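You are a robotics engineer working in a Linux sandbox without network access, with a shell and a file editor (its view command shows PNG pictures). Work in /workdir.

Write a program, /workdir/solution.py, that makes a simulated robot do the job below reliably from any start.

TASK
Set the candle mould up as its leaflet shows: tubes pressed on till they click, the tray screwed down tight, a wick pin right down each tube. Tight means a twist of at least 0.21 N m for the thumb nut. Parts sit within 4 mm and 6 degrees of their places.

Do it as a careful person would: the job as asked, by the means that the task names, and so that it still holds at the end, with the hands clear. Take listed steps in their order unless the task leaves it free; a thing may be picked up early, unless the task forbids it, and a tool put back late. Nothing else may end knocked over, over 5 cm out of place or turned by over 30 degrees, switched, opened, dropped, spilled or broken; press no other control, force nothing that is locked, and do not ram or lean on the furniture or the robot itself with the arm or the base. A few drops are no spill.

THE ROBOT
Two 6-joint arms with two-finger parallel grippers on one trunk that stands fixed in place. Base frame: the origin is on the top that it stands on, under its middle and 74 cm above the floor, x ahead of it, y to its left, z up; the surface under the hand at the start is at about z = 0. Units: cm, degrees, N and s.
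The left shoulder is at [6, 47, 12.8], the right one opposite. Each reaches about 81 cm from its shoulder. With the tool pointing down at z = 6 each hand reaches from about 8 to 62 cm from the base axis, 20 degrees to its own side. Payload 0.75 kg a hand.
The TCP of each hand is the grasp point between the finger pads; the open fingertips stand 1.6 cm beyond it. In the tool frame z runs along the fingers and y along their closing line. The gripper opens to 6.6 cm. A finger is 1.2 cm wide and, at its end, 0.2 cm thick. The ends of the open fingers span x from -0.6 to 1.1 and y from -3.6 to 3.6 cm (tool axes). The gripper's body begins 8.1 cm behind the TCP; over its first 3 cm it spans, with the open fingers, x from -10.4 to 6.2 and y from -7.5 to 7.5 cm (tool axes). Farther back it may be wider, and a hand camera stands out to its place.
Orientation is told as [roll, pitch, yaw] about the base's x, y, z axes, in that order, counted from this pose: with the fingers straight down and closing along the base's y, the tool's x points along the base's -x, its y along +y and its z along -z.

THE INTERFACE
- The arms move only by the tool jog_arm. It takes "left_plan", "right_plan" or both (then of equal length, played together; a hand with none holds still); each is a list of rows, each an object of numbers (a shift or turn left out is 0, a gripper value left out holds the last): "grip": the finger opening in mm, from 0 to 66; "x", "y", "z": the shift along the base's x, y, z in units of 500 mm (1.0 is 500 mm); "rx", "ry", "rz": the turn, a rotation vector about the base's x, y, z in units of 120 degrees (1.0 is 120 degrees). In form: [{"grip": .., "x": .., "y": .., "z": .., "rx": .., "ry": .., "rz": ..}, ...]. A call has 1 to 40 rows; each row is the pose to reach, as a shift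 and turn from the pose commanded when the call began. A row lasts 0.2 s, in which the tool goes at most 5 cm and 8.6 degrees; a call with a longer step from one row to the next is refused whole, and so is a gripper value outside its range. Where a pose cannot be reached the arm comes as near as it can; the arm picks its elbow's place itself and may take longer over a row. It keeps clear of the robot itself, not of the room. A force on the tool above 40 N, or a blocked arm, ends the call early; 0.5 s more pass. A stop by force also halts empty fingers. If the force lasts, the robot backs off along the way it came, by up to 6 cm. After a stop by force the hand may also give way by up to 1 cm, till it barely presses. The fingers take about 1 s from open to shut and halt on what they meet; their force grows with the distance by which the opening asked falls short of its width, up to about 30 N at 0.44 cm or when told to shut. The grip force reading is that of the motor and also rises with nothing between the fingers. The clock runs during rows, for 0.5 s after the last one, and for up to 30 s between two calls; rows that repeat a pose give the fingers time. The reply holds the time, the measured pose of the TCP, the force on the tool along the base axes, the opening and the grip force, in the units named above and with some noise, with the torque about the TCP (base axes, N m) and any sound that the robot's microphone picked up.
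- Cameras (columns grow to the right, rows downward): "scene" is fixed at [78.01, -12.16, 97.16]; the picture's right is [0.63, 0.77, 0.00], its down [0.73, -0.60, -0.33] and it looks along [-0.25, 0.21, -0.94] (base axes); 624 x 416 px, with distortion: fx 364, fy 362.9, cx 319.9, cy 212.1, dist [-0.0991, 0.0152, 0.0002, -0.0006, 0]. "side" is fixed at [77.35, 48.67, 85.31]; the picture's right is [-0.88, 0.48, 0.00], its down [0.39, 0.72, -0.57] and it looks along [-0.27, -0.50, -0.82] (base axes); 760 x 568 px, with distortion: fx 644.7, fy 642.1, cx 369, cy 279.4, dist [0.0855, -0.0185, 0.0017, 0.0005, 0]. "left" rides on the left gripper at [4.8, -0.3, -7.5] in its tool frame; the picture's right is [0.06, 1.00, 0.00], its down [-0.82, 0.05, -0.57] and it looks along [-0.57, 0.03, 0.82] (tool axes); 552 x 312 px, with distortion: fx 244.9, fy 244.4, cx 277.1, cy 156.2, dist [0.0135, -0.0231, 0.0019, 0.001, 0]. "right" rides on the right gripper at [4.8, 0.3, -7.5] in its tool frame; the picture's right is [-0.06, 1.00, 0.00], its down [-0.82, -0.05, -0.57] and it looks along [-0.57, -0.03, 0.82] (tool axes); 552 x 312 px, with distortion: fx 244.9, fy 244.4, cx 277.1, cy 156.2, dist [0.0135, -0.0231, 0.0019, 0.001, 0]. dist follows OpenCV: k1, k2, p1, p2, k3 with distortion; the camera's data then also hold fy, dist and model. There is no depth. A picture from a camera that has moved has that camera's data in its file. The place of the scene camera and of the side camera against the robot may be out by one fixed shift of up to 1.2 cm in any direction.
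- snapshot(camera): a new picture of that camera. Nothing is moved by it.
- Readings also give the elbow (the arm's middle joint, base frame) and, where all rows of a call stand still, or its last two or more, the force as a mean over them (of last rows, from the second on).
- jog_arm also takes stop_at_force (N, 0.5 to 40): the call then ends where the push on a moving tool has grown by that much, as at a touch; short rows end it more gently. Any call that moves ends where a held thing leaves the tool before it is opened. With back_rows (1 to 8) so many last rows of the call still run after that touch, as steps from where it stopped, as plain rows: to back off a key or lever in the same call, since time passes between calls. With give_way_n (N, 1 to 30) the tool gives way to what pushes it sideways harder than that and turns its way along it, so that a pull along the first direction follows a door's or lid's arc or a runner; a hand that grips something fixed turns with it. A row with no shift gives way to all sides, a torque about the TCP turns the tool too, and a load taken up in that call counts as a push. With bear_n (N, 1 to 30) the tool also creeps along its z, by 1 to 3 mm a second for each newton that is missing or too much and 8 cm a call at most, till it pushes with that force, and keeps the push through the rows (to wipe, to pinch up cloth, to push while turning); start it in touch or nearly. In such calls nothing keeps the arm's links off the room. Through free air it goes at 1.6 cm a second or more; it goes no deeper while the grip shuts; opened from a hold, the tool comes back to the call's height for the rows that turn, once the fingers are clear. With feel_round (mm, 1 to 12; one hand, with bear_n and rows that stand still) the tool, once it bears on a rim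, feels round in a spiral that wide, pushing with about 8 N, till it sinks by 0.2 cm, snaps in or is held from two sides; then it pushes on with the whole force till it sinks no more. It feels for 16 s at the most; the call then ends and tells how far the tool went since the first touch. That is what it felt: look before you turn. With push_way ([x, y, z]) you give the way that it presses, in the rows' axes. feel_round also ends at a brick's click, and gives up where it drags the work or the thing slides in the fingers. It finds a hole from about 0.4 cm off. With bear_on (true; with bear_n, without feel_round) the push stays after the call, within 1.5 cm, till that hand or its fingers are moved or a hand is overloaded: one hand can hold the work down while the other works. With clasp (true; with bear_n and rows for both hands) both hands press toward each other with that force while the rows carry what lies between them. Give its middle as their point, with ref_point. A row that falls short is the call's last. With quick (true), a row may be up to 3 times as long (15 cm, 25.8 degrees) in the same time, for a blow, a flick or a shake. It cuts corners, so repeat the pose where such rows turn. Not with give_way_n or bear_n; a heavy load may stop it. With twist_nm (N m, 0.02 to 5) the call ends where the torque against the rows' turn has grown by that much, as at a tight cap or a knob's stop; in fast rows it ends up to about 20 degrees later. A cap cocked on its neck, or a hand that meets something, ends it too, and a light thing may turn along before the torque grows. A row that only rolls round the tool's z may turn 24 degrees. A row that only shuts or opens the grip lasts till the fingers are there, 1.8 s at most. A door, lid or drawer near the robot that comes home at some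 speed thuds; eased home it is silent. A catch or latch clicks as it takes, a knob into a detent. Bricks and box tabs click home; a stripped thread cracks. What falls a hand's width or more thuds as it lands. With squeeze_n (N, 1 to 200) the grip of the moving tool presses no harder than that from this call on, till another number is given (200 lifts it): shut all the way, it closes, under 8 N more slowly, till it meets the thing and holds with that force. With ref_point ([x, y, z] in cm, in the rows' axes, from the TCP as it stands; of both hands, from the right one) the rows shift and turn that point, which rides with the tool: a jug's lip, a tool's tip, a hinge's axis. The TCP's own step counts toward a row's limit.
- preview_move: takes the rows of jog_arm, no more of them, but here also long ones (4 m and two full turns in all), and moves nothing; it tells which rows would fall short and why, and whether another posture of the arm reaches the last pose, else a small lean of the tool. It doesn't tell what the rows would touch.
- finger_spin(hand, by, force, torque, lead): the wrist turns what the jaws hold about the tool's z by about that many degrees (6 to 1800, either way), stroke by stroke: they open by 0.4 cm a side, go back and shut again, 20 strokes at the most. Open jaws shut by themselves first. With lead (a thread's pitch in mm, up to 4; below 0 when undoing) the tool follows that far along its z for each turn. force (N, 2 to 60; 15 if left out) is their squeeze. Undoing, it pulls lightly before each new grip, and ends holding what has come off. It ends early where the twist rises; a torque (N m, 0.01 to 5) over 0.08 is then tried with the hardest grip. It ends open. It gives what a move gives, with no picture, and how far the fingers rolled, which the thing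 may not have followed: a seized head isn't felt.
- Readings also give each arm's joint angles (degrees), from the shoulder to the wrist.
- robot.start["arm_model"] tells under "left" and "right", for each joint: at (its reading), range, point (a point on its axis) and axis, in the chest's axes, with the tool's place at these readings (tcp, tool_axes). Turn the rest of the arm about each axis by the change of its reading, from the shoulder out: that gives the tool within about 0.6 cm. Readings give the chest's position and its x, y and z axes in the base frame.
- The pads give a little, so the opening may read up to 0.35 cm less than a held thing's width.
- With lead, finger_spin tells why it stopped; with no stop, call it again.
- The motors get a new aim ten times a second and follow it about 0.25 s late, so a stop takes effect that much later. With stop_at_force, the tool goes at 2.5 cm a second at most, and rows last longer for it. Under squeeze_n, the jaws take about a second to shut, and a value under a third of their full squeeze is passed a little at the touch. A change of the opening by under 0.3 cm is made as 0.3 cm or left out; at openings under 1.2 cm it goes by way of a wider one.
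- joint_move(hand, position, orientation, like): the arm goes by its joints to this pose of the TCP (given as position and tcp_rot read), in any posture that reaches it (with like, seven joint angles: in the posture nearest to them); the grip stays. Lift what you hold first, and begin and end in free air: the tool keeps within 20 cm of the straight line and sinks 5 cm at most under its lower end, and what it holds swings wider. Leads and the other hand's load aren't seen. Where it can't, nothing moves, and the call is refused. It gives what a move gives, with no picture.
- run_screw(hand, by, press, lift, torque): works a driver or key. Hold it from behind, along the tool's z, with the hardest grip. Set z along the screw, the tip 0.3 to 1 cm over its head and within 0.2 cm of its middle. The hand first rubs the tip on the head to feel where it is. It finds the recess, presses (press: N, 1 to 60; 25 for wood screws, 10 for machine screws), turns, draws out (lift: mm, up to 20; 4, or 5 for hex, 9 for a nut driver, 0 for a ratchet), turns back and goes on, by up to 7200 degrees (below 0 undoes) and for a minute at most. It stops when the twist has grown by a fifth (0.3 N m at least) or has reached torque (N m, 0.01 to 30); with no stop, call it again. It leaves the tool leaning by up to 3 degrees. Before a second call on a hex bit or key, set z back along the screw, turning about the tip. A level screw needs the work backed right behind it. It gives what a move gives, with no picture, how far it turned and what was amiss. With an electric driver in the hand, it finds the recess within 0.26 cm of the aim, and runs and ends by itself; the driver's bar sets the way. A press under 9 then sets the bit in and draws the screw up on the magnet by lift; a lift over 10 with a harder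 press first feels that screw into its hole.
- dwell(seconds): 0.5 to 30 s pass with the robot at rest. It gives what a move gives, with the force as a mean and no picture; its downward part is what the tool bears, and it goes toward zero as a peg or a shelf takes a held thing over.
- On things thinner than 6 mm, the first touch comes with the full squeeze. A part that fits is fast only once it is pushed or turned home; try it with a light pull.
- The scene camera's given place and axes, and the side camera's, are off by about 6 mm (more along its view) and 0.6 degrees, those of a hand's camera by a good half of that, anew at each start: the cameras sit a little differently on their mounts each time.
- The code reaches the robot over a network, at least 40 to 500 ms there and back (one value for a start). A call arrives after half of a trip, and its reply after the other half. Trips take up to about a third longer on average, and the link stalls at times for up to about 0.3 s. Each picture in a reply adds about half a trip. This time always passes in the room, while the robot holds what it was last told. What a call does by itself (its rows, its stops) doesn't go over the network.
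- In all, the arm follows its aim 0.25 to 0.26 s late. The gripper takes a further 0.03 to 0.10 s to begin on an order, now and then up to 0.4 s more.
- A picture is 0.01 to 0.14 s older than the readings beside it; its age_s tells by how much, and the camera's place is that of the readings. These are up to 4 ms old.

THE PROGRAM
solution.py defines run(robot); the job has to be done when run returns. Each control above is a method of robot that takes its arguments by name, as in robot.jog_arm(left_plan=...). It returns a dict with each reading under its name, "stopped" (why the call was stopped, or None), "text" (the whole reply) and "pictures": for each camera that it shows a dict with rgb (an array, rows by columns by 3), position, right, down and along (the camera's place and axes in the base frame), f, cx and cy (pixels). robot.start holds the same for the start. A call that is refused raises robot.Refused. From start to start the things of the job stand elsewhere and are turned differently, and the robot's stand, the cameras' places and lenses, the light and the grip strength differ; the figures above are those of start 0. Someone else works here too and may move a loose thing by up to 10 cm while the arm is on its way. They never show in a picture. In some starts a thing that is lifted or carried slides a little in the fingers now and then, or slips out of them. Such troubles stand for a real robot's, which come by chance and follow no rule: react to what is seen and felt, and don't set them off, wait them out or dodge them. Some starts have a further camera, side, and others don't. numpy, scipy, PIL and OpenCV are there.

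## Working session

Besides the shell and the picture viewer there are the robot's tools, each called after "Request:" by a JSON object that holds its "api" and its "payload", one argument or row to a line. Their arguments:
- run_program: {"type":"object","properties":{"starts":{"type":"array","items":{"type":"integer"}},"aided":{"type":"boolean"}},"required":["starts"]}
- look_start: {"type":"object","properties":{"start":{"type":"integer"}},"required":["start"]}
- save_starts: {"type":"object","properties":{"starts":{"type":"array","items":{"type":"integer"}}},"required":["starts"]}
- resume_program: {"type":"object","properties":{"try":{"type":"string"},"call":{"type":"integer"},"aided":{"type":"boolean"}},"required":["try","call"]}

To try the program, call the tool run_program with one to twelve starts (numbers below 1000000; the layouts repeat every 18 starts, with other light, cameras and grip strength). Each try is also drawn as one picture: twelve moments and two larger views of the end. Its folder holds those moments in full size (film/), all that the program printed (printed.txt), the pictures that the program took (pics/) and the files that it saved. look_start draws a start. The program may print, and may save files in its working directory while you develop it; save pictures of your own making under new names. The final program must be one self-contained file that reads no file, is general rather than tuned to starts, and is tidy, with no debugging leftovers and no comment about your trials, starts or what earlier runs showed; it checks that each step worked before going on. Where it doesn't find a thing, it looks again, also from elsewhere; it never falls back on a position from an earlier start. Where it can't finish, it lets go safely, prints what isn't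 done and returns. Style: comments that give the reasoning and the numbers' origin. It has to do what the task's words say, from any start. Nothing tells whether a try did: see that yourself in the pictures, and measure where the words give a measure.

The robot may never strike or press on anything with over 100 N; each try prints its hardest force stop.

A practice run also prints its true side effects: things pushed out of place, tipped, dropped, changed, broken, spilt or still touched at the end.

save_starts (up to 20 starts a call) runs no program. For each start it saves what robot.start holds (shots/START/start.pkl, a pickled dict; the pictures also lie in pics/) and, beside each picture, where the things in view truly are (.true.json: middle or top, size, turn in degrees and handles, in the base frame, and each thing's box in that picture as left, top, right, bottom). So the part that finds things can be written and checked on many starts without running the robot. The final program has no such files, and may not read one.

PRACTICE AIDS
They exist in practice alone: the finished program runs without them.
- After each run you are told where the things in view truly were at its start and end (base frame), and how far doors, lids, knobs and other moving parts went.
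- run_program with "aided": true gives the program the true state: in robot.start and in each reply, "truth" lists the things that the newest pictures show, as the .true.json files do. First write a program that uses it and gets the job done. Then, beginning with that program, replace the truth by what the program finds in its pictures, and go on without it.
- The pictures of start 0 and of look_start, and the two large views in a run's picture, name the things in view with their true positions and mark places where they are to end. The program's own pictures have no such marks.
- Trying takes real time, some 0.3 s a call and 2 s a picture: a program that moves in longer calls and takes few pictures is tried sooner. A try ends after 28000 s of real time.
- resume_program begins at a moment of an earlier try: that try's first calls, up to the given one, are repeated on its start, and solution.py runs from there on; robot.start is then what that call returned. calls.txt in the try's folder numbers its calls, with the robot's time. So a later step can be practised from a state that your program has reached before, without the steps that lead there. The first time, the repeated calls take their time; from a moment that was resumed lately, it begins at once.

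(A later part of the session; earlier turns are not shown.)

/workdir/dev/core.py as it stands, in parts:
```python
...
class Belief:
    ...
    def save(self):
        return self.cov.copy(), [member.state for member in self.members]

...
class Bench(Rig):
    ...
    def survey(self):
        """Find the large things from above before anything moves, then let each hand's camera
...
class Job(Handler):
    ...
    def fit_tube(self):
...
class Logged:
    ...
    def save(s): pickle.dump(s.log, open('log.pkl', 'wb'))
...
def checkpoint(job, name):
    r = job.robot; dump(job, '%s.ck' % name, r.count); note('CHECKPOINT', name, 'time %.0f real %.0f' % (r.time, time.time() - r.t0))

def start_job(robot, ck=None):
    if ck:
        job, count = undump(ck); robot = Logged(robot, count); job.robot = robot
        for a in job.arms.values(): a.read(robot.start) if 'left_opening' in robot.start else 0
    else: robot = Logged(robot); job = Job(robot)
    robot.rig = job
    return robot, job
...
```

```bash
cd /workdir; cat dev/aid.py dev/q2.py dev/world.py build.py dev/show.py; cat dev/t27.py; ls runs | tail -5
```

```text
# ===== development aids =====
import pickle, time, os, traceback, sys
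np.set_printoptions(precision=2, suppress=True, linewidth=200)
DEV = {'log': None, 'robot': None, 'n': 0, 'quiet': ('left joints allow', 'right joints allow')}
def note(*a):
    r = DEV['robot']
    if DEV['log'] is None: DEV['log'] = open('notes.txt', 'w') if r else sys.stdout
    print('%4d' % (r.count if r else 0), *a, file=DEV['log'], flush=True)
class Logged:
    def __init__(s, robot, count=0):
        s._r = robot; s.start = robot.start; s.Refused = robot.Refused; s.log = [('start', {}, robot.start, None)]; s.rig = None; s.time = 0; s.count = count; DEV['robot'] = s; s.t0 = time.time()
    def __getattr__(s, name):
        def f(**k):
            aims = {h: (a.aim.copy(), a.lost) for h, a in s.rig.arms.items()} if s.rig else None
            try: r = getattr(s._r, name)(**k)
            except s.Refused as e: note('REFUSED', name, e); raise
            s.count += 1
            s.log.append((name, k, r if name != 'snapshot' else {}, aims, s.count)); s.time = r.get('time', s.time)
            odd = [l for l in r['text'].split('\n') if not l.startswith(('left_', 'right_', 'time', 'chest', 'truth'))] if name != 'snapshot' else []
            odd = [l for l in odd if l.strip() and not l.startswith(DEV.get('quiet', ('zzz',)))]
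            if odd: note('  <', name, {a: b for a, b in k.items() if 'plan' not in a and name != 'joint_move'}, ' | '.join(odd)[:420])
            return r
        return f
    def save(s): pickle.dump(s.log, open('log.pkl', 'wb'))
def truth_world(rig, truth):
    out = {}
    for t in truth:
        n = t['name']; c = np.array(t['centre'], float); flat = pose(rot_z(t['yaw']), (c[0], c[1], 0)); d = doubt((.05, .05, .005), (.01, .01, .4))
        if 'foot' in n: th = rig.add('foot', foot_shape()); th.put(flat, d)
        elif 'tray' in n: th = rig.add('tray', tray_shape()); th.put(flat, d)
        elif n == 'tube board': th = rig.add('tube board', tube_board_shape()); th.put(flat, d)
        elif n == 'wick pin board': th = rig.add('pin board', pin_board_shape()); th.put(flat, d)
        elif 'leaflet' in n: th = rig.add('leaflet', leaflet_shape()); th.put(flat @ pose(rot_z(180)) @ pose(rot_x(-LEAFLET_LEAN), (0, -9.87, 0)) if flat[0, 1] > 0 else flat @ pose(rot_x(-LEAFLET_LEAN), (0, -9.87, 0)), doubt((.5, .5, .01), (1, .01, 1)))
        elif n == 'wick pin': th = rig.add('pin', pin_shape()); th.put(pose(None, c - (0, 0, PIN_LENGTH / 2)), doubt(.1, .7))
        elif 'nut' in n: th = rig.add('nut', nut_shape()); th.put(pose(None, c), doubt(.1, 1 + t.get('tilt', 0)))
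        elif 'tube' in n:
            kind = n.split()[0]; th = rig.add('tube', tube_shape(kind), kind); th.put(pose(None, c), doubt(.1, 1))
        else: continue
        th.true = t; out.setdefault(th.name, []).append(th)
    return out
def overlay(view, things, scale=2, verdict=None):
    im = cv2.resize(view.rgb[..., ::-1], None, fx=scale, fy=scale, interpolation=cv2.INTER_CUBIC)
    for th in things:
        if not th.found: continue
        t = Trace(view, th); v = (verdict or {}).get(th)
        col = (255, 160, 0) if v is None else (0, 255, 0) if v >= .3 else (255, 0, 255)
        for u in t.uv: cv2.circle(im, tuple(int(round(x)) for x in (u + .5) * scale - .5), 1 if scale > 2 else 0, col, -1)
        if len(t.uv) and v is not None: cv2.putText(im, '%.2f' % v, tuple(int(x) for x in t.uv.max(0) * scale), 0, .45, (255, 255, 0), 1)
    return im
def tag(t): return (t.kind or t.name).replace(' board', 'B')
def brief(x):
    if isinstance(x, Arm): return x.side
    if isinstance(x, Plan): return 'Plan(%.1f %s %s take %.1f %s give %.1f %s)' % (x.cost, x.arm.side, tag(x.thing), x.take.cost, brief(x.take.pose), x.give.cost, brief(x.give.pose))
    if isinstance(x, Thing): return tag(x)
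    if isinstance(x, np.ndarray): return str(x[:3, 3].round(2)) + ('/%.0f' % angle_between(x[:3, 2], -UP)) if x.shape == (4, 4) else str(x.round(1)) if x.ndim == 1 else '..'
    if isinstance(x, (list, tuple)): return '[' + ','.join(map(brief, x[:6])) + ']'
    if isinstance(x, float): return '%.2f' % x
    if isinstance(x, dict): return ('STOP ' if x.get('stopped') else '') + 'open %.2f %.2f' % (x['left_opening'], x['right_opening'])
    if isinstance(x, View): return ''
    if hasattr(x, 'brief'): return x.brief()
    return str(x)[:40]
def traced(cls, *names, after=False):
    for name in names:
        def wrap(f, name=name):
            def g(self, *a, **k):
                if not after: note('>', name, *map(brief, a))
                t = time.time(); r = f(self, *a, **k)
                if after: note(' ', name, *map(brief, a), '->', brief(r), '(%.1fs)' % (time.time() - t))
                return r
            return g
        if hasattr(cls, name): setattr(cls, name, wrap(getattr(cls, name)))
_look = Bench.look
def look(self, name, *a, **k):
    v = _look(self, name, *a, **k)
    note('  look', name, ' '.join('%s %.2f' % (tag(t), s) for t, s in v.verdict.items() if s is not None))
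    if DEV['robot']:
        os.makedirs('o', exist_ok=True); cv2.imwrite('o/%04d_%s.jpg' % (DEV['robot'].count, name), overlay(v, self.things, 2, v.verdict), [1, 88])
    return v
Bench.look = look
_find = find
def find(rig, views, wanted, region, least):
    if DEV['robot'] and wanted[0].name in ('tube', 'nut', 'pin'): dump(rig, 'find%04d.pk' % DEV['robot'].count, (views, wanted, region, least), views)
    t = time.time(); r = _find(rig, views, wanted, region, least)
    note('  find', brief(wanted), np.round(region), '->', [brief(t.pose) if t.found else None for t in wanted], ['%s %.2f' % (k or '', s) for s, k, _ in sorted(r, key=lambda t: -t[0])[:5]], '(%.1fs)' % (time.time() - t))
    return r
traced(Rig, 'travel', 'settle', after=True)
traced(Bench, 'hunt', 'seek_nearby')
traced(Rig, 'grip', after=True)
traced(Handler, 'take', 'bring', 'watch', 'line_up', 'let_go')
traced(Handler, 'inspect', after=True)
traced(Job, 'choose_tube', after=True)
def as_core():
    import types
    if __name__ == 'core': return
    m = sys.modules['core'] = types.ModuleType('core'); m.__dict__.update(globals())
    for c in list(globals().values()):
        if isinstance(c, type) and c.__module__ == __name__: c.__module__ = 'core'
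def dump(job, file, extra, views=()):
    as_core(); r, job.robot = job.robot, None
    vs = list(job.samples.values()) + list(views); kept = [dict(v.__dict__) for v in vs]
    for v in vs: v._gaps, v._nearness, v._paints, v.smooth = {}, {}, {}, None
    try: pickle.dump((job, extra, vs), open(file, 'wb'))
    finally:
        job.robot = r
        for v, k in list(zip(vs, kept))[::-1]: v.__dict__.update(k)
def undump(file):
    as_core(); job, extra, vs = pickle.load(open(file, 'rb'))
    for v in vs: v.smooth = cv2.GaussianBlur(v.rgb.astype(np.float32), (0, 0), 0.7); v._gaps = {}
    return job, extra
def checkpoint(job, name):
    r = job.robot; dump(job, '%s.ck' % name, r.count); note('CHECKPOINT', name, 'time %.0f real %.0f' % (r.time, time.time() - r.t0))

def start_job(robot, ck=None):
    if ck:
        job, count = undump(ck); robot = Logged(robot, count); job.robot = robot
        for a in job.arms.values(): a.read(robot.start) if 'left_opening' in robot.start else 0
    else: robot = Logged(robot); job = Job(robot)
    robot.rig = job
    return robot, job
def rel(job, thing, target):
    m = inverse(target) @ inverse(job.foot.pose) @ thing.pose
    note('REL', tag(thing), m[:3, 3], 'tilt', m[:2, 2] * np.sign(m[2, 2]) / DEG)
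_play = Rig.play
def play(self, arm, aims, *a, **k):
    r = _play(self, arm, aims, *a, **k)
    if sys._getframe(1).f_code.co_name == 'press':
        L = sys._getframe(1).f_locals; note('    push', L['push'], 'F', arm.force, 'd', apply(arm.pose, L['point']) - apply(L['goal'], L['point']), 'q-q*', arm.q - L['q'], 'extra', L['extra'])
    return r
Rig.play = play
def run(robot):
    robot, job = start_job(robot)
    try:
        job.survey(); checkpoint(job, 'survey')
        for k in range(2): job.fit_tube(); checkpoint(job, 'tube%d' % k)
    except Exception: traceback.print_exc()
    finally: robot.save()
from core import *
from t9 import truth_of, R
def world(s, stage):
    r=R(); r.start=pickle.load(open(f'/workdir/shots/{s}/start.pkl','rb')); j=Job(r); T=truth_of(s); d=doubt(.01,.01)
    pins=iter(j.pins); nuts=iter(j.nuts)
    for t in T:
        n=t['name']; c=np.array(t['centre'],float); flat=pose(rot_z(t['yaw']),(c[0],c[1],0))
        if 'foot' in n: j.foot.put(flat,d)
        elif 'tray' in n: j.tray.put(flat,d)
        elif n=='tube board': j.tube_board.put(flat,d)
        elif n=='wick pin board': j.pin_board.put(flat,d)
        elif 'leaflet' in n: j.leaflet.put((flat@pose(rot_z(180)) if flat[0,1]>0 else flat)@pose(rot_x(-LEAFLET_LEAN),(0,-9.87,0)),d)
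        elif n=='wick pin': next(pins).put(pose(None,c-(0,0,PIN_LENGTH/2)),d)
    for t in T:
        if 'nut' in t['name']:
            c=np.array(t['centre'],float); o=apply(inverse(j.pin_board.pose),c); k=int(abs(o[1])-8>abs(o[0])-9); out=j.pin_board.pose[:3,k]*np.sign(o[k])
            next(nuts).put(pose(rot_z(heading(out))@rot_y(t['tilt']),c),d)
    for k,(x,kind) in enumerate(SEATS):
        t=[t for t in j.tubes if t.kind==kind and not t.found][0]; t.put(j.foot.pose@seat(k),d,j.foot)
    if stage>0: j.tray.put(j.foot.pose@pose(None,(0,0,TUBE_TOP)),d,j.foot)
    for a in j.arms.values(): a.q=PARKED.copy()
    return j
def desc(p):
    if not p: return '   none   '
    g=inverse(p.thing.pose)@p.take.pose
    return '%s %4.1f t%2.0f/%2.0f%s e%2.0f/%2.0f x%.0f'%(p.arm.side[0],p.cost,angle_between(p.take.pose[:3,2],-UP),angle_between(p.give.pose[:3,2],-UP),'^' if p.give.pose[2,0]>0 else 'v',p.arm.reach(p.take.pose)[2],p.arm.reach(p.give.pose)[2],abs(g[0,3]))
import sys,glob
src=''.join(open(f).read() for f in sorted(glob.glob('/workdir/src/*.py')))
open('/workdir/dev/core.py','w').write(src+open('/workdir/dev/aid.py').read())
if len(sys.argv)>1 and sys.argv[1]!='final':
    src+=open('/workdir/dev/aid.py').read()+'\n'+''.join(open('/workdir/dev/'+f).read() for f in sys.argv[1:])
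if len(sys.argv)>1: open('/workdir/solution.py','w').write(src); compile(src,'solution.py','exec')
import cv2,numpy as np,sys,glob
def sheet(ims,cols,out,scale=1,labels=None):
    ims=[cv2.resize(i,None,fx=scale,fy=scale,interpolation=cv2.INTER_CUBIC if scale>=1 else cv2.INTER_AREA) for i in ims]
    h=max(i.shape[0] for i in ims);w=max(i.shape[1] for i in ims)
    rows=(len(ims)+cols-1)//cols
    S=np.zeros((rows*h,cols*w,3),np.uint8)
    for k,i in enumerate(ims):
        y,x=k//cols*h,k%cols*w
        S[y:y+i.shape[0],x:x+i.shape[1]]=i
        if labels: cv2.putText(S,str(labels[k]),(x+4,y+16),0,0.5,(0,255,0),1)
    cv2.imwrite(out,S)
if __name__=='__main__':
    cols=int(sys.argv[1]);scale=float(sys.argv[2]);fs=sys.argv[3:]
    sheet([cv2.imread(f) for f in fs],cols,'/workdir/view/a.png',scale,[f.split('/')[-1][:-4] for f in fs])
from world import *
for s in range(int(sys.argv[1]),18,2):
    j=world(s,0); out='%2d %s %3.0f d%4.1f'%(s,j.tray.place[:2].round(0),heading(j.tray.pose[:,0]),j.tray.place[0]-j.foot.place[0])
    for ys,xs in (((0,),(0,3,6,9)),((-2.64,2.64),(0,3,6,8))):
      out+=' |'
      for x in xs:
        best=(np.inf,)
        for arm in j.arms.values():
            ps=[m@low_grip(-x,y,0,t,r) for m in likenesses(j.tray,j.tray.pose) for t in range(20,71,5) for r in (0,180) for y in ys]
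            st=j.stance(arm,ps,OPEN if len(ys)==1 else 1.6,3)
            if st.pose is not None: best=min(best,(st.cost,arm.side[0],angle_between(st.pose[:3,2],-UP),arm.reach(st.pose)[2]))
        out+=' %4.1f%s t%2.0f e%2.0f'%best if len(best)>1 else '       -      '
    print(out,flush=True)
016_start5
017_start1
018_start1
019_start1
019_start5
```

```bash
cd /workdir; cat > dev/q2.py <<'EOF'
def run(robot):
    robot, job = start_job(robot)
    try:
        job.survey(); checkpoint(job, 'survey')
        for k in range(4): job.fit_tube(); checkpoint(job, 'tube%d' % k)
    except Exception: traceback.print_exc()
    finally: robot.save()
EOF
python3 build.py q2.py
```

```text
(no output)
```

Request:
{"api": "run_program", "payload": {
  "starts": [0,5,8,14]
}}

```text
start 0: the program ran to its end; ended at 435 s after 263 calls; force stops 0; side effects: none; picture: runs/020_start0/film.png
truly, at the start (base frame, cm): candle mould foot middle [41.3, 5.1, 6.6], turned 88.0 degrees; pouring tray middle [55.4, 4.7, 0.8], turned 81.0 degrees; wick pin middle [41.2, 27.4, 6.9], turned 76.0 degrees; wick pin middle [42.3, 31.7, 6.9], turned 76.0 degrees; wick pin middle [43.3, 35.9, 6.9], turned 76.0 degrees; wick pin middle [44.4, 40.2, 6.9], turned 76.0 degrees; slim mould tube middle [52.3, -23.0, 2.3], turned 12.0 degrees; stout mould tube middle [54.3, -16.7, 5.7], turned 99.0 degrees; stout mould tube middle [48.0, -30.6, 3.0], turned 87.0 degrees; slim mould tube middle [42.7, -12.9, 1.4], turned 99.0 degrees; thumb nut middle [46.9, 23.8, 1.7], turned -101.0 degrees; thumb nut middle [48.9, 36.8, 1.7], turned -84.0 degrees; candle mould leaflet middle [19.3, 10.2, 13.3], turned 90.0 degrees; tube board middle [50.5, -21.9, 1.3], turned 99.0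 degrees; wick pin board middle [47.2, 32.6, 2.7], turned 76.0 degrees
truly, at the end (base frame, cm): candle mould foot middle [41.3, 5.1, 6.6], turned 88.0 degrees; pouring tray middle [55.4, 4.7, 0.8], turned 81.0 degrees; wick pin middle [41.2, 27.4, 6.9], turned 76.0 degrees; wick pin middle [42.3, 31.7, 6.9], turned 76.0 degrees; wick pin middle [43.3, 35.9, 6.9], turned 76.0 degrees; wick pin middle [44.4, 40.2, 6.9], turned 76.0 degrees; slim mould tube middle [41.5, 12.9, 6.4], turned 13.0 degrees; stout mould tube middle [41.2, 2.3, 6.4], turned 132.0 degrees; stout mould tube middle [41.4, 7.9, 6.4], turned -76.0 degrees; slim mould tube middle [42.7, -12.9, 1.4], turned 98.0 degrees; thumb nut middle [46.9, 23.8, 1.7], turned -101.0 degrees; thumb nut middle [48.9, 36.8, 1.7], turned -84.0 degrees; candle mould leaflet middle [19.3, 10.2, 13.3], turned 90.0 degrees; wick pin board middle [47.2, 32.6, 2.7], turned 76.0 degrees; tube board middle [50.5, -21.9, 1.3], turned 99.0 degrees

start 5: the program ran to its end; ended at 263 s after 146 calls; force stops 0; side effects: none; picture: runs/020_start5/film.png
truly, at the start (base frame, cm): candle mould foot middle [49.2, 1.4, 6.6], turned 112.0 degrees; pouring tray middle [63.1, 1.8, 0.8], turned 94.0 degrees; wick pin middle [49.9, 23.4, 6.9], turned 91.0 degrees; wick pin middle [49.8, 27.8, 6.9], turned 91.0 degrees; wick pin middle [49.7, 32.2, 6.9], turned 91.0 degrees; wick pin middle [49.7, 36.6, 6.9], turned 91.0 degrees; slim mould tube middle [59.4, -49.6, 1.4], turned 71.0 degrees; stout mould tube middle [62.1, -22.7, 5.7], turned 85.0 degrees; stout mould tube middle [54.2, -27.9, 3.0], turned -120.0 degrees; slim mould tube middle [51.0, -20.4, 2.3], turned -40.0 degrees;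 thumb nut middle [56.7, 33.4, 1.7], turned -16.0 degrees; thumb nut middle [63.0, 35.9, 1.3], turned 34.0 degrees; candle mould leaflet middle [28.4, -1.9, 13.3], turned 88.0 degrees; wick pin board middle [54.3, 30.0, 2.7], turned 91.0 degrees; tube board middle [57.3, -26.8, 1.3], turned 85.0 degrees
truly, at the end (base frame, cm): candle mould foot middle [49.2, 1.4, 6.6], turned 112.0 degrees; pouring tray middle [63.1, 1.8, 0.8], turned 94.0 degrees; wick pin middle [49.9, 23.4, 6.9], turned 91.0 degrees; wick pin middle [49.8, 27.8, 6.9], turned 91.0 degrees; wick pin middle [49.7, 32.2, 6.9], turned 91.0 degrees; wick pin middle [49.7, 36.6, 6.9], turned 91.0 degrees; slim mould tube middle [59.4, -49.6, 1.4], turned 71.0 degrees; stout mould tube middle [50.2, -1.2, 6.4], turned 103.0 degrees; stout mould tube middle [54.6, -27.7, 3.0], turned -122.0 degrees; slim mould tube middle [52.1, -5.9, 6.4], turned -113.0 degrees; thumb nut middle [56.7, 33.4, 1.7], turned -16.0 degrees; thumb nut middle [63.0, 35.9, 1.3], turned 34.0 degrees; tube board middle [57.3, -26.8, 1.3], turned 85.0 degrees; candle mould leaflet middle [28.4, -1.9, 13.3], turned 88.0 degrees; wick pin board middle [54.3, 30.0, 2.7], turned 91.0 degrees
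Traceback (most recent call last):
  File "solution.py", line 1928, in run
    for k in range(4): job.fit_tube(); checkpoint(job, 'tube%d' % k)
                       ~~~~~~~~~~~~^^
  File "solution.py", line 1749, in fit_tube
    plan, k = self.choose_tube()
              ~~~~~~~~~~~~~~~~^^
  File "solution.py", line 1860, in g
    t = time.time(); r = f(self, *a, **k)
                         ~^^^^^^^^^^^^^^^
  File "solution.py", line 1738, in choose_tube
    raise Trouble("no tube can be reached")
core.Trouble: no tube can be reached

start 8: the program ran to its end; ended at 81 s after 34 calls; force stops 0; side effects: none; picture: runs/020_start8/film.png
truly, at the start (base frame, cm): candle mould foot middle [54.7, 1.1, 6.6], turned 90.0 degrees; pouring tray middle [64.8, -0.6, 0.8], turned 94.0 degrees; wick pin middle [55.1, 23.1, 6.9], turned 80.0 degrees; wick pin middle [55.9, 27.4, 6.9], turned 80.0 degrees; wick pin middle [56.6, 31.7, 6.9], turned 80.0 degrees; wick pin middle [57.4, 36.1, 6.9], turned 80.0 degrees; slim mould tube middle [59.1, -33.1, 2.3], turned -19.0 degrees; stout mould tube middle [61.8, -23.1, 5.7], turned 101.0 degrees; stout mould tube middle [47.5, -27.8, 2.6], turned 127.0 degrees; slim mould tube middle [49.1, -22.0, 2.3], turned -86.0 degrees; thumb nut middle [48.6, 34.9, 0.8], turned -118.0 degrees; thumb nut middle [51.6, 28.5, 1.2], turned 85.0 degrees; candle mould leaflet middle [27.7, 0.4, 13.3], turned 102.0 degrees; tube board middle [58.2, -28.3, 1.3], turned 101.0 degrees
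truly, at the end (base frame, cm): candle mould foot middle [54.7, 1.1, 6.6], turned 90.0 degrees; pouring tray middle [64.8, -0.6, 0.8], turned 94.0 degrees; wick pin middle [55.1, 23.1, 6.9], turned 80.0 degrees; wick pin middle [55.9, 27.4, 6.9], turned 80.0 degrees; wick pin middle [56.6, 31.7, 6.9], turned 80.0 degrees; wick pin middle [57.4, 36.1, 6.9], turned 80.0 degrees; slim mould tube middle [59.0, -33.1, 2.3], turned -18.0 degrees; stout mould tube middle [61.6, -23.1, 5.7], turned 96.0 degrees; stout mould tube middle [47.4, -27.8, 2.6], turned 127.0 degrees; slim mould tube middle [49.0, -22.0, 2.3], turned -86.0 degrees; thumb nut middle [48.6, 34.9, 0.8], turned -118.0 degrees; thumb nut middle [51.6, 28.5, 1.2], turned 85.0 degrees; tube board middle [58.2, -28.4, 1.3], turned 101.0 degrees; candle mould leaflet middle [27.7, 0.4, 13.3], turned 102.0 degrees
Traceback (most recent call last):
  File "solution.py", line 1928, in run
    for k in range(4): job.fit_tube(); checkpoint(job, 'tube%d' % k)
                       ~~~~~~~~~~~~^^
  File "solution.py", line 1750, in fit_tube
    if self.take(plan, 6):
       ~~~~~~~~~^^^^^^^^^
  File "solution.py", line 1860, in g
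    t = time.time(); r = f(self, *a, **k)
                         ~^^^^^^^^^^^^^^^
  File "solution.py", line 1639, in take
    self.checked(arm, self.glide(arm, shifted(arm.pose, rise * UP)))
    ~~~~~~~~~~~~^^^^^^^^^^^^^^^^^^^^^^^^^^^^^^^^^^^^^^^^^^^^^^^^^^^^
  File "solution.py", line 1645, in checked
    raise Trouble("the %s slipped out of the fingers" % arm.load.name)
core.Trouble: the tube slipped out of the fingers

start 14: the program ran to its end; ended at 285 s after 153 calls; force stops 0; side effects: none; picture: runs/020_start14/film.png
truly, at the start (base frame, cm): candle mould foot middle [44.4, 6.8, 6.6], turned -91.0 degrees; pouring tray middle [62.6, 6.7, 0.8], turned -106.0 degrees; wick pin middle [46.6, 26.1, 6.9], turned 88.0 degrees; wick pin middle [46.8, 30.5, 6.9], turned 88.0 degrees; wick pin middle [46.9, 34.9, 6.9], turned 88.0 degrees; wick pin middle [47.1, 39.3, 6.9], turned 88.0 degrees; slim mould tube middle [70.7, -37.0, 1.4], turned -44.0 degrees; stout mould tube middle [59.7, -5.0, 2.4], turned -102.0 degrees; stout mould tube middle [35.0, -28.0, 2.1], turned 4.0 degrees; slim mould tube middle [45.1, -18.2, 2.3], turned -123.0 degrees; thumb nut middle [50.9, 26.3, 1.7], turned 149.0 degrees; thumb nut middle [55.7, 40.5, 1.7], turned 118.0 degrees; candle mould leaflet middle [22.7, 0.3, 13.3], turned 106.0 degrees; wick pin board middle [51.4, 32.5, 2.7], turned 88.0 degrees; tube board middle [53.9, -21.0, 1.3], turned 85.0 degrees
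truly, at the end (base frame, cm): candle mould foot middle [44.4, 6.8, 6.6], turned -91.0 degrees; pouring tray middle [62.6, 6.7, 0.8], turned -106.0 degrees; wick pin middle [46.6, 26.1, 6.9], turned 88.0 degrees; wick pin middle [46.8, 30.5, 6.9], turned 88.0 degrees; wick pin middle [46.9, 34.9, 6.9], turned 88.0 degrees; wick pin middle [47.1, 39.3, 6.9], turned 88.0 degrees; slim mould tube middle [70.7, -37.0, 1.4], turned -44.0 degrees; stout mould tube middle [59.7, -5.0, 2.4], turned -102.0 degrees; stout mould tube middle [44.3, 4.0, 6.4], turned 176.0 degrees; slim mould tube middle [44.2, -1.0, 6.4], turned -31.0 degrees; thumb nut middle [50.9, 26.3, 1.7], turned 149.0 degrees; thumb nut middle [55.7, 40.5, 1.7], turned 118.0 degrees; candle mould leaflet middle [22.7, 0.3, 13.3], turned 106.0 degrees; tube board middle [53.9, -21.0, 1.3], turned 85.0 degrees; wick pin board middle [51.4, 32.5, 2.7], turned 88.0 degrees
Traceback (most recent call last):
  File "solution.py", line 1928, in run
    for k in range(4): job.fit_tube(); checkpoint(job, 'tube%d' % k)
                       ~~~~~~~~~~~~^^
  File "solution.py", line 1749, in fit_tube
    plan, k = self.choose_tube()
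              ~~~~~~~~~~~~~~~~^^
  File "solution.py", line 1860, in g
    t = time.time(); r = f(self, *a, **k)
                         ~^^^^^^^^^^^^^^^
  File "solution.py", line 1738, in choose_tube
    raise Trouble("no tube can be reached")
core.Trouble: no tube can be reached
```

```bash
cd /workdir; awk '/CHECKPOINT tube2/{f=1} f' runs/020_start0/notes.txt | cut -c1-230 | head -60; echo; for s in 5 14; do awk '/CHECKPOINT tube1/{f=1} f' runs/020_start$s/notes.txt | cut -c1-260 | head -30; echo; done; awk '/CHECKPOINT survey/{f=1} f' runs/020_start8/notes.txt | cut -c1-260 | head -40
```

```text
 214 CHECKPOINT tube2 time 359 real 343
 214 > hunt [slim,stout,slim,stout,slim,stout] [ 48.1 -30.7   3.1] <function Job.fit_tube.<locals>.loose at
 215   look scene foot 0.78 tray 0.84 tubeB 0.84 pinB 0.88
 216   look side foot 0.76 tray 0.87 tubeB 0.89 pinB 0.87
 217   travel right [  30.4   -1.4   95.   -23.3   58.9 -140.9] -> None (2.8s)
 218   look right tray 0.86 tubeB 0.78
 218   find [stout,slim,stout] [ 30.  66. -49. -13.] -> ['[ 48.08 -30.73   3.1 ]/91', '[ 42.66 -13.31   1.01]/90', None] ['stout 0.44', 'stout 0.43', 'slim 0.43', 'slim 0.42', 'slim 0.41'] (3.7s)
 218   choose_tube -> [Plan(7.9 right stout take 5.8 [ 45.01 -30.55   3.18]/55 give 1.4 [41.39  7.89  9.5 ]/35),2] (0.2s)
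 218 > take Plan(7.9 right stout take 5.8 [ 45.01 -30.55   3.18]/55 give 1.4 [41.39  7.89  9.5 ]/35) 6
 219   travel right [  37.4   -3.9  142.5 -110.4   26.6  -30.6] -> None (4.4s)
 220   look right tray 0.77 tubeB 0.96
 220   inspect right stout -> stout (0.6s)
 222   look right tray 0.73 tubeB 0.90 stout 0.79
 222   settle right [ 43.38 -30.79   6.25]/56 0.30 -> 0.05 (0.0s)
 224   settle right [ 44.63 -30.64   3.86]/56 0.15 -> 0.13 (0.9s)
 227   settle right [ 45.   -30.59   3.15]/56 0.15 -> 0.10 (1.8s)
 228   grip right 0 -> open 6.61 3.95 (1.5s)
 230   look right tray 0.70 tubeB 0.97 stout 0.72
 230 > bring right [41.39  7.94  6.42]/180 4
 232   travel right [ 51.5  43.1  48.8  23.3  59.8 -43.6] -> None (11.1s)
 232 > watch right .. [[41.24  7.3   9.53]/36,[41.04  3.2  15.21]/36]
 233   travel left [ 38.3   5.2 117.6  43.6  37.9  -3. ] -> None (4.5s)
 234   look left foot 0.84 tray 0.77 tubeB 0.59 stout 0.53
 235   look right foot 1.00 tray 0.76 pinB 0.95 stout 0.84
 235 > line_up right [left,right] [2.83 0.   6.4 ]/180 1.35 [0,0,-4.75] 0.10 4
 236   look left foot 0.83 tray 0.78 tubeB 0.57 stout 0.55
 237   look right tray 0.65 pinB 0.95 stout 0.79
 237   settle right [41.38  7.75 11.08]/38 0.10 [41.4  7.9  3. ] [1,1,0.30,4,4,0.30] -> 1.28 (0.0s)
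 241   settle right [41.38  7.75 11.08]/38 0.07 [41.4  7.9  3. ] [1,1,0.30,4,4,0.30] -> 0.05 (4.0s)
 242   look left foot 0.87 tray 0.76 tubeB 0.74 stout 0.68
 243   look right foot 0.87 tray 0.73 pinB 0.97 stout 0.84
 243   settle right [41.4   7.75 11.07]/38 0.10 [41.4  7.9  3. ] [1,1,0.30,4,4,0.30] -> 0.12 (0.0s)
 248   settle right [41.4   7.75 11.07]/38 0.07 [41.4  7.9  3. ] [1,1,0.30,4,4,0.30] -> 0.07 (6.8s)
 249   look left foot 0.83 tray 0.80 tubeB 0.63 stout 0.69
 250   look right foot 0.88 tray 0.77 pinB 0.91 stout 0.80
 250   settle right [41.41  7.76 11.07]/38 0.10 [41.4  7.9  3. ] [1,1,0.30,4,4,0.30] -> 0.06 (0.0s)
 252   look left foot 0.85 tray 0.77 tubeB 0.73 stout 0.59
 253   look right foot 0.51 tray 0.64 stout 0.81
 254     push 4 F [2.4 3.4 8.8] d [-0.03 -0.02 -0.21] q-q* [ 0.03  0.19 -0.03 -0.1   0.06  0.01] extra [-0.  0. -0.  0.  0.  0.]
 255     push 7 F [ 1.7  2.4 12.4] d [-0.03 -0.01 -0.22] q-q* [ 0.04  0.12 -0.29 -0.21  0.34  0.2 ] extra [-0.02 -0.06  0.17  0.13 -0.21 -0.12]
 256     push 10 F [ 6.3  7.4 16.3] d [-0.03  0.   -0.23] q-q* [ 0.04  0.09 -0.22 -0.16  0.24  0.01] extra [-0.04 -0.13  0.34  0.25 -0.43 -0.25]
 257     push 13 F [ 5.7  7.6 17.9] d [-0.03 -0.   -0.25] q-q* [ 0.04 -0.05  0.11 -0.03 -0.06 -0.24] extra [-0.07 -0.18  0.48  0.35 -0.59 -0.25]
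 258   < jog_arm {} heard: snap
 258     push 16 F [12.6 19.  21. ] d [-0.06  0.   -0.35] q-q* [ 0.1  -0.02  0.18 -0.15 -0.14 -0.23] extra [-0.09 -0.15  0.43  0.38 -0.57 -0.12]
 259     push 0 F [10.4 12.   4.4] d [-0.05 -0.   -0.33] q-q* [ 0.05  0.03 -0.16 -0.13  0.24 -0.12] extra [-0. -0.  0.  0. -0. -0.]
 259 > let_go right [-0.  -0.6  0.8] 5.10
 260   grip right 5.10 -> open 6.61 5.14 (0.9s)
 262   look left foot 0.90 tray 0.80 tubeB 0.75 stout 0.61
 263   look right foot 0.73 tray 0.69 pinB 0.78 stout 0.78
 263 REL stout [ 0.07  0.05 -0.03] tilt [0.31 0.42]
 263 CHECKPOINT tube3 time 435 real 422

 142 CHECKPOINT tube1 time 257 real 246
 142 > hunt [slim,stout,slim,stout,slim,stout] [ 56.2 -26.4  -0. ] <function Job.fit_tube.<locals>.loose at
 143   look scene foot 0.82 tray 0.87 tubeB 0.94 pinB 0.89
 144   look side foot 0.83 tray 0.86 tubeB 0.95 pinB 0.92
 145   travel right [ 12.   25.5  57.3  30.2  78.5 117.3] -> None (2.8s)
 146   look right foot 0.94 tray 0.90 tubeB 0.92
 146   find [stout,slim,slim,stout] [ 38.  74. -44.  -8.] -> ['[ 53.56 -27.38   3.02]/91', None, None, None] ['stout 0.67', 'stout 0.44', 'slim 0.41', 'slim 0.40', 'slim 0.16'] (3.8s)

 149 CHECKPOINT tube1 time 279 real 265
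 149 > hunt [slim,stout,slim,stout,slim,stout] [ 53.5 -21.3  -0. ] <function Job.fit_tube.<locals>.loose at
 150   look scene foot 0.65 tray 0.72 tubeB 0.90 pinB 0.88
 151   look side foot 0.80 tray 0.78 tubeB 0.93 pinB 0.91
 152   travel right [ 18.9  26.3  56.   29.3  78.1 119.2] -> None (2.8s)
 153   look right foot 0.83 tray 0.69 tubeB 0.94
 153   find [slim,stout] [ 36.  72. -39.  -3.] -> [None, None] ['stout 0.41', 'slim 0.39', 'slim 0.38', 'stout 0.27', 'stout 0.21'] (3.5s)

  21 CHECKPOINT survey time 56 real 61
  21 > hunt [slim,stout,slim,stout,slim,stout] [ 58.4 -28.7  -0. ] <function Job.fit_tube.<locals>.loose at
  22   look scene foot 0.86 tray 0.77 tubeB 0.77 pinB 0.83
  23   look side foot 0.83 tray 0.87 tubeB 0.73 pinB 0.90
  24   travel right [ 9.9 14.6 75.9 34.  71.9 86. ] -> None (2.1s)
  25   look right foot 0.82 tray 0.73 tubeB 0.70
  25   find [slim,stout,slim,stout,slim,stout] [ 40.  76. -47. -11.] -> ['[ 58.78 -33.14   2.6 ]/95', '[ 61.58 -23.28   5.78]/180', '[ 48.87 -22.58   2.35]/89', '[ 47.28 -27.95   2.75]/96', None, None] ['slim 0.46', 'slim 0.46', 'stout 0.43', 'stout 0.38', 'sl
  25   choose_tube -> [Plan(3.6 right stout take 1.0 [ 61.44 -23.85   8.42]/45 give 2.0 [54.31 -2.65  9.04]/45),1] (1.6s)
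  25 > take Plan(3.6 right stout take 1.0 [ 61.44 -23.85   8.42]/45 give 2.0 [54.31 -2.65  9.04]/45) 6
  26   travel right [ 5.4 34.4 68.7 46.6 66.6 95.1] -> None (3.4s)
  27   look right foot 0.55 tray 0.86 tubeB 0.93
  27   inspect right stout -> stout (1.1s)
  29   look right foot 0.65 tray 0.79 tubeB 0.91 stout 0.77
  29   settle right [ 60.67 -26.28  10.9 ]/45 0.30 -> 0.14 (0.0s)
  30   settle right [ 61.16 -24.42   9.  ]/45 0.15 -> 0.06 (0.0s)
  32   settle right [ 61.31 -23.88   8.44]/45 0.15 -> 0.10 (0.9s)
  33   grip right 0 -> open 6.60 4.02 (1.3s)
  34   < jog_arm {} stopped in row 8 (right hand): the held thing left the tool; the commanded pose is now the measured one
```

```bash
cd /workdir; grep -n "choose_tube\|CHECKPOINT\|heard\|REL\|find \[" runs/020_start0/notes.txt | cut -c1-250; grep -n "choose_tube\|CHECKPOINT\|heard\|REL\|find \[" runs/020_start14/notes.txt | cut -c1-250
```

```text
1:   0   find [leaflet] [ 14  78 -64  64] -> ['[28.87  9.38  0.  ]/150'] [' 0.82', ' 0.58', ' 0.26', ' 0.21'] (2.5s)
2:   0   find [foot] [ 14  78 -64  64] -> ['[40.5   4.29 -0.  ]/180'] [' 0.74', ' 0.74', ' 0.23', ' 0.20'] (10.0s)
3:   0   find [tubeB] [ 14  78 -64  64] -> ['[ 50.43 -22.12   0.  ]/180'] [' 0.57', ' 0.40', ' 0.25', ' 0.20'] (5.7s)
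4:   0   find [pinB] [ 14  78 -64  64] -> ['[46.7  32.86  0.  ]/180'] [' 0.75', ' 0.34', ' 0.14', ' 0.12'] (7.8s)
5:   0   find [tray] [ 14  78 -64  64] -> ['[55.11  4.67  0.  ]/180'] [' 0.63', ' 0.63', ' 0.34', ' 0.22'] (4.2s)
22:  22 CHECKPOINT survey time 59 real 65
28:  26   find [slim,stout,slim,stout,slim,stout] [ 32.  68. -40.  -4.] -> ['[ 52.51 -23.12   2.26]/89', '[ 54.41 -16.86   5.72]/180', '[ 42.75 -13.29   1.09]/88', '[ 48.16 -30.66   3.14]/89', None, None] ['slim 0.48', 'slim 0.48', 'stout 0.47', 'sli
29:  26   choose_tube -> [Plan(1.3 right stout take 1.1 [ 53.94 -16.86   8.54]/25 give 0.0 [40.75  2.    9.23]/25),1] (0.7s)
71:  69 REL stout [ 0.07  0.04 -0.05] tilt [0.37 0.91]
83:  85   < jog_arm {} heard: snap
86:  87 CHECKPOINT tube0 time 155 real 154
92:  91   find [slim,slim,stout,slim,stout] [ 33.  69. -40.  -4.] -> ['[ 52.44 -23.19   2.27]/89', '[ 42.71 -13.24   1.18]/90', '[ 48.1  -30.69   3.12]/91', None, None] ['slim 0.68', 'slim 0.67', 'slim 0.67', 'stout 0.46', 'stout 0.46'] (3.9s)
93:  91   choose_tube -> [Plan(5.9 right slim take 3.7 [ 51.79 -20.34   2.64]/16 give 0.2 [41.02 -3.17  9.33]/75),0] (0.7s)
135: 134 REL slim [ 0.14  0.24 -0.36] tilt [1.97 0.11]
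144: 149 CHECKPOINT tube1 time 256 real 248
150: 153   find [slim,stout,slim,stout] [ 33.  69. -40.  -4.] -> ['[44.45 -8.22  3.52]/83', '[ 48.08 -30.7    3.1 ]/90', None, None] ['stout 0.44', 'stout 0.43', 'slim 0.41', 'slim 0.40', 'slim 0.39'] (4.0s)
151: 153   choose_tube -> [Plan(3.4 right slim take 0.6 [ 45.96 -10.84   4.05]/38 give 1.8 [41.45 12.85  9.48]/45),3] (0.3s)
189: 193 REL slim [-0.03  0.02  0.15] tilt [-0.04  0.27]
201: 212   < jog_arm {} heard: snap
204: 214 CHECKPOINT tube2 time 359 real 343
210: 218   find [stout,slim,stout] [ 30.  66. -49. -13.] -> ['[ 48.08 -30.73   3.1 ]/91', '[ 42.66 -13.31   1.01]/90', None] ['stout 0.44', 'stout 0.43', 'slim 0.43', 'slim 0.42', 'slim 0.41'] (3.7s)
211: 218   choose_tube -> [Plan(7.9 right stout take 5.8 [ 45.01 -30.55   3.18]/55 give 1.4 [41.39  7.89  9.5 ]/35),2] (0.2s)
246: 258   < jog_arm {} heard: snap
253: 263 REL stout [ 0.07  0.05 -0.03] tilt [0.31 0.42]
254: 263 CHECKPOINT tube3 time 435 real 422
1:   0   find [leaflet] [ 14  78 -64  64] -> ['[31.77  2.48  0.  ]/150'] [' 0.85', ' 0.83', ' 0.23', ' 0.06'] (2.4s)
2:   0   find [foot] [ 14  78 -64  64] -> ['[43.94  6.13  0.  ]/180'] [' 0.73', ' 0.39', ' 0.25', ' 0.16'] (10.2s)
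3:   0   find [tubeB] [ 14  78 -64  64] -> ['[ 53.8  -21.77   0.  ]/180'] [' 0.73', ' 0.46', ' 0.20', ' 0.15'] (5.4s)
4:   0   find [pinB] [ 14  78 -64  64] -> ['[50.83 31.5   0.  ]/180'] [' 0.68', ' 0.26', ' 0.20', ' 0.15'] (8.0s)
5:   0   find [tray] [ 14  78 -64  64] -> ['[62.09  5.81 -0.  ]/180'] [' 0.48', ' 0.48', ' 0.16', ' 0.13'] (4.1s)
22:  21 CHECKPOINT survey time 58 real 65
28:  25   find [slim,stout,slim,stout,slim,stout] [ 36.  72. -39.  -3.] -> ['[ 44.77 -18.63   2.23]/80', '[59.27 -5.24  2.37]/91', '[ 70.59 -37.46   1.02]/88', '[ 34.78 -28.59   2.04]/89', None, None] ['slim 0.64', 'slim 0.62', 'stout 0.56', 'stout 0
29:  25   choose_tube -> [Plan(4.9 right slim take 3.0 [ 46.82 -19.67   3.23]/15 give 0.7 [43.82 -1.92  8.85]/65),0] (0.9s)
67:  70 REL slim [0.02 0.04 0.14] tilt [-0.03  0.27]
78:  85   < jog_arm {} heard: snap
81:  87 CHECKPOINT tube0 time 169 real 160
87:  91   find [slim,stout] [ 36.  72. -39.  -3.] -> [None, None] ['stout 0.47', 'slim 0.38', 'stout 0.36', 'stout 0.26', 'stout 0.20'] (3.5s)
88:  91   choose_tube -> [Plan(5.0 right stout take 1.1 [ 34.96 -31.11   2.66]/44 give 3.4 [43.9   3.21  9.06]/45),1] (0.6s)
127: 135 REL stout [-0.04  0.01  0.07] tilt [-0.   -0.26]
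136: 147   < jog_arm {} heard: snap
139: 149 CHECKPOINT tube1 time 279 real 265
145: 153   find [slim,stout] [ 36.  72. -39.  -3.] -> [None, None] ['stout 0.41', 'slim 0.39', 'slim 0.38', 'stout 0.27', 'stout 0.21'] (3.5s)
```

View /workdir/runs/020_start0/film.png

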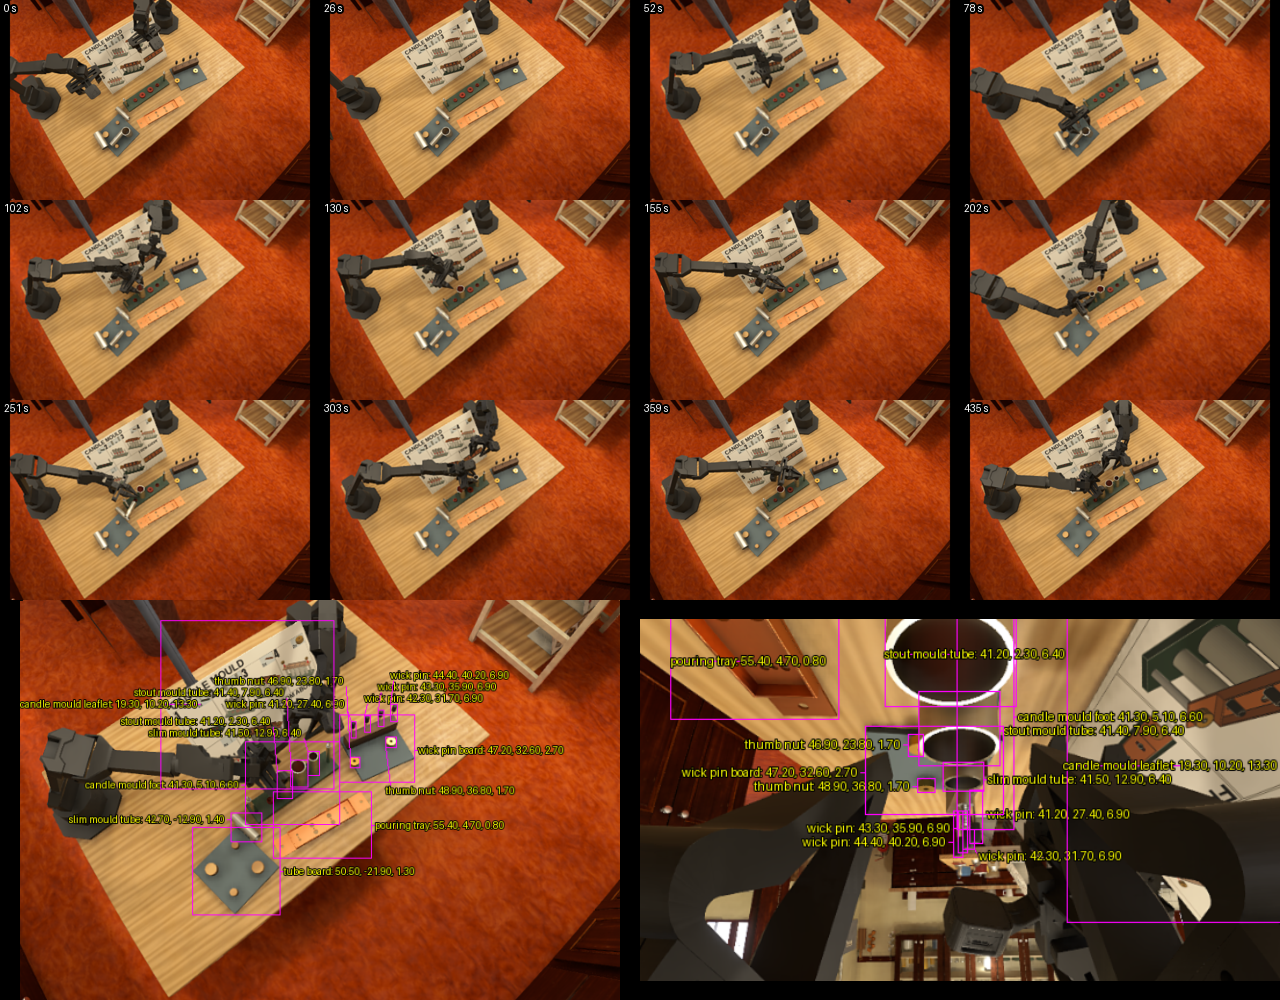

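```bash
cd /workdir; sed -n 93,144p runs/020_start0/notes.txt | cut -c1-200; ls runs/020_start0/o | sed -n 40,80p | tr '\n' ' '
```

```text
  91   choose_tube -> [Plan(5.9 right slim take 3.7 [ 51.79 -20.34   2.64]/16 give 0.2 [41.02 -3.17  9.33]/75),0] (0.7s)
  91 > take Plan(5.9 right slim take 3.7 [ 51.79 -20.34   2.64]/16 give 0.2 [41.02 -3.17  9.33]/75) 6
  92   travel right [ 38.1  45.6  46.4 -14.1  94.6 -65.1] -> None (4.2s)
  93   look right foot 0.68 tray 0.81 tubeB 0.87
  93   inspect right slim -> slim (0.8s)
  95   look right foot 0.10 tray 0.73 tubeB 0.92 slim 0.96
  96   settle right [ 51.56 -19.43   6.32]/15 0.30 -> 0.28 (0.9s)
  98   settle right [ 51.73 -20.14   3.72]/15 0.15 -> 0.10 (0.8s)
  99   settle right [ 51.77 -20.35   2.95]/15 0.15 -> 0.07 (0.0s)
 100   grip right 0 -> open 6.61 2.66 (1.1s)
 102   look right foot 0.29 tray 0.70 tubeB 0.96 slim 0.88
 102 > bring right [41.02 -2.74  6.41]/180 4
 105   travel right [  36.4   26.3  102.6  103.6   51.5 -128.6] -> None (11.9s)
 105 > watch right .. [[41.01 -3.25  9.35]/76,[ 40.79 -10.03  11.09]/76]
 107   travel left [59.9 22.2 87.7 -8.  51.8 20.1] -> None (6.2s)
 108   look left foot 0.80 tray 0.77 tubeB 0.69 slim 0.44
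 109   look right foot 0.65 pinB 1.00 slim 0.46
 109 > line_up right [left,right] [-7.86  0.    6.4 ]/180 1.35 [0,0,-4.75] 0.10 4
 110   look left foot 0.78 tray 0.86 tubeB 0.70 slim 0.40
 111   look right foot 0.61 pinB 0.89 slim 0.46
 111   settle right [41.05 -3.47 10.72]/71 0.10 [41.  -2.7  3. ] [1,1,0.30,4,4,0.30] -> 1.13 (0.0s)
 114   settle right [41.05 -3.47 10.72]/71 0.07 [41.  -2.7  3. ] [1,1,0.30,4,4,0.30] -> 0.05 (3.1s)
 115   look left foot 0.83 tray 0.83 tubeB 0.71 slim 0.65
 116   look right foot 0.61 tray 0.88 pinB 0.96 slim 0.47
 116   settle right [41.06 -3.44 10.81]/72 0.10 [41.  -2.7  3. ] [1,1,0.30,4,4,0.30] -> 0.13 (0.0s)
 118   settle right [41.06 -3.44 10.81]/72 0.07 [41.  -2.7  3. ] [1,1,0.30,4,4,0.30] -> 0.03 (2.7s)
 119   look left foot 0.83 tray 0.84 tubeB 0.71 slim 0.62
 120   look right foot 0.62 tray 0.91 pinB 0.97 slim 0.40
 120   settle right [41.07 -3.43 10.83]/72 0.10 [41.  -2.7  3. ] [1,1,0.30,4,4,0.30] -> 0.04 (0.0s)
 122   look left foot 0.85 tray 0.78 tubeB 0.67 slim 0.45
 123   look right foot 0.75 tray 0.96 pinB 0.86
 124     push 4 F [-8.1 -4.2  8.4] d [ 0.01  0.01 -0.01] q-q* [-0.01  0.03 -0.06 -0.07 -0.01  0.21] extra [ 0.  0.  0.  0. -0.  0.]
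 125     push 7 F [-3.2 -0.3 12.3] d [ 0.01  0.01 -0.01] q-q* [-0.01  0.02 -0.07 -0.1  -0.02  0.3 ] extra [ 0.   -0.01  0.04  0.05  0.01 -0.14]
 126     push 10 F [ 5.8  2.6 13.6] d [ 0.08 -0.04 -0.04] q-q* [-0.05  0.   -0.09 -0.22 -0.2   0.3 ] extra [ 0.01 -0.02  0.08  0.11  0.02 -0.32]
 127     push 13 F [ 2.3  3.5 16.4] d [ 0.09 -0.07 -0.05] q-q* [-0.07 -0.06 -0.07 -0.3  -0.22  0.21] extra [ 0.04  0.    0.14  0.27  0.15 -0.54]
 128     push 16 F [ 7.7  4.6 17.2] d [ 0.1  -0.13 -0.16] q-q* [-0.06 -0.13 -0.07 -0.77 -0.55  0.28] extra [ 0.08  0.04  0.18  0.45  0.28 -0.67]
 129     push 19 F [ 1.6  2.4 21.4] d [ 0.06 -0.15 -0.19] q-q* [-0.04 -0.3  -0.03 -0.99 -0.56  0.21] extra [ 0.11  0.2   0.24  1.    0.63 -0.96]
 130     push 0 F [-9.1 -6.7  0.9] d [ 0.03 -0.11 -0.12] q-q* [-0.06 -0.29 -0.12 -1.01 -0.35  0.48] extra [ 0.  0.  0.  0.  0. -0.]
 130 > let_go right [-0.  -1.   0.2] 3.80
 131   grip right 3.80 -> open 6.61 3.74 (1.3s)
 133   look left foot 0.79 tray 0.81 tubeB 0.56 slim 0.11
 134   look right foot 0.65 tray 0.82 pinB 0.71 slim 0.57
 134 REL slim [ 0.14  0.24 -0.36] tilt [1.97 0.11]
 136   travel left [-10. -25.  90.   0.  80.   0.] -> None (3.6s)
 138   travel right [  62.    20.2  103.4 -105.8   30.9  -59.1] -> None (5.1s)
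 139   look right foot 0.81 tray 0.71 pinB 0.92
 140   look right foot 0.84 tray 0.72 pinB 0.92 slim 0.08
 144   settle right [41.87 -1.96 12.05]/69 0.10 -> 0.09 (2.5s)
 146     push 4 F [1.  2.4 5.2] d [-0.02 -0.06 -0.82] q-q* [-0.02  0.8   0.07 -0.07 -0.02  0.23] extra [ 0.  0.  0. -0.  0.  0.]
 147     push 7 F [1.5 3.5 5.1] d [-0.24 -0.14 -2.24] q-q* [-0.05  1.11  0.64 -1.16 -0.33  1.85] extra [ 0.01  0.12  0.12 -1.    0.35  1.1 ]
 148     push 0 F [ -4.9 -12.9   4.6] d [-0.03 -0.08 -1.81] q-q* [-0.08 -0.67  0.29 -0.13 -0.22 -0.03] extra [ 0.  0. -0. -0.  0.  0.]
 149 CHECKPOINT tube1 time 256 real 248
0116_right.jpg 0119_left.jpg 0120_right.jpg 0122_left.jpg 0123_right.jpg 0133_left.jpg 0134_right.jpg 0139_right.jpg 0140_right.jpg 0150_scene.jpg 0151_side.jpg 0153_right.jpg 0157_right.jpg 0159_right.jpg 0167_right.jpg 0171_left.jpg 0172_right.jpg 0173_left.jpg 0174_right.jpg 0178_left.jpg 0179_right.jpg 0181_left.jpg 0182_right.jpg 0192_left.jpg 0193_right.jpg 0197_right.jpg 0198_right.jpg 0215_scene.jpg 0216_side.jpg 0218_right.jpg 0220_right.jpg 0222_right.jpg 0230_right.jpg 0234_left.jpg 0235_right.jpg 0236_left.jpg 0237_right.jpg 0242_left.jpg 0243_right.jpg 0249_left.jpg 0250_right.jpg 
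```

```bash
cd /workdir/runs/020_start0/o; python3 /workdir/dev/show.py 2 0.62 0108_left.jpg 0109_right.jpg 0119_left.jpg 0120_right.jpg 0122_left.jpg 0133_left.jpg
```

```text
(no output)
```

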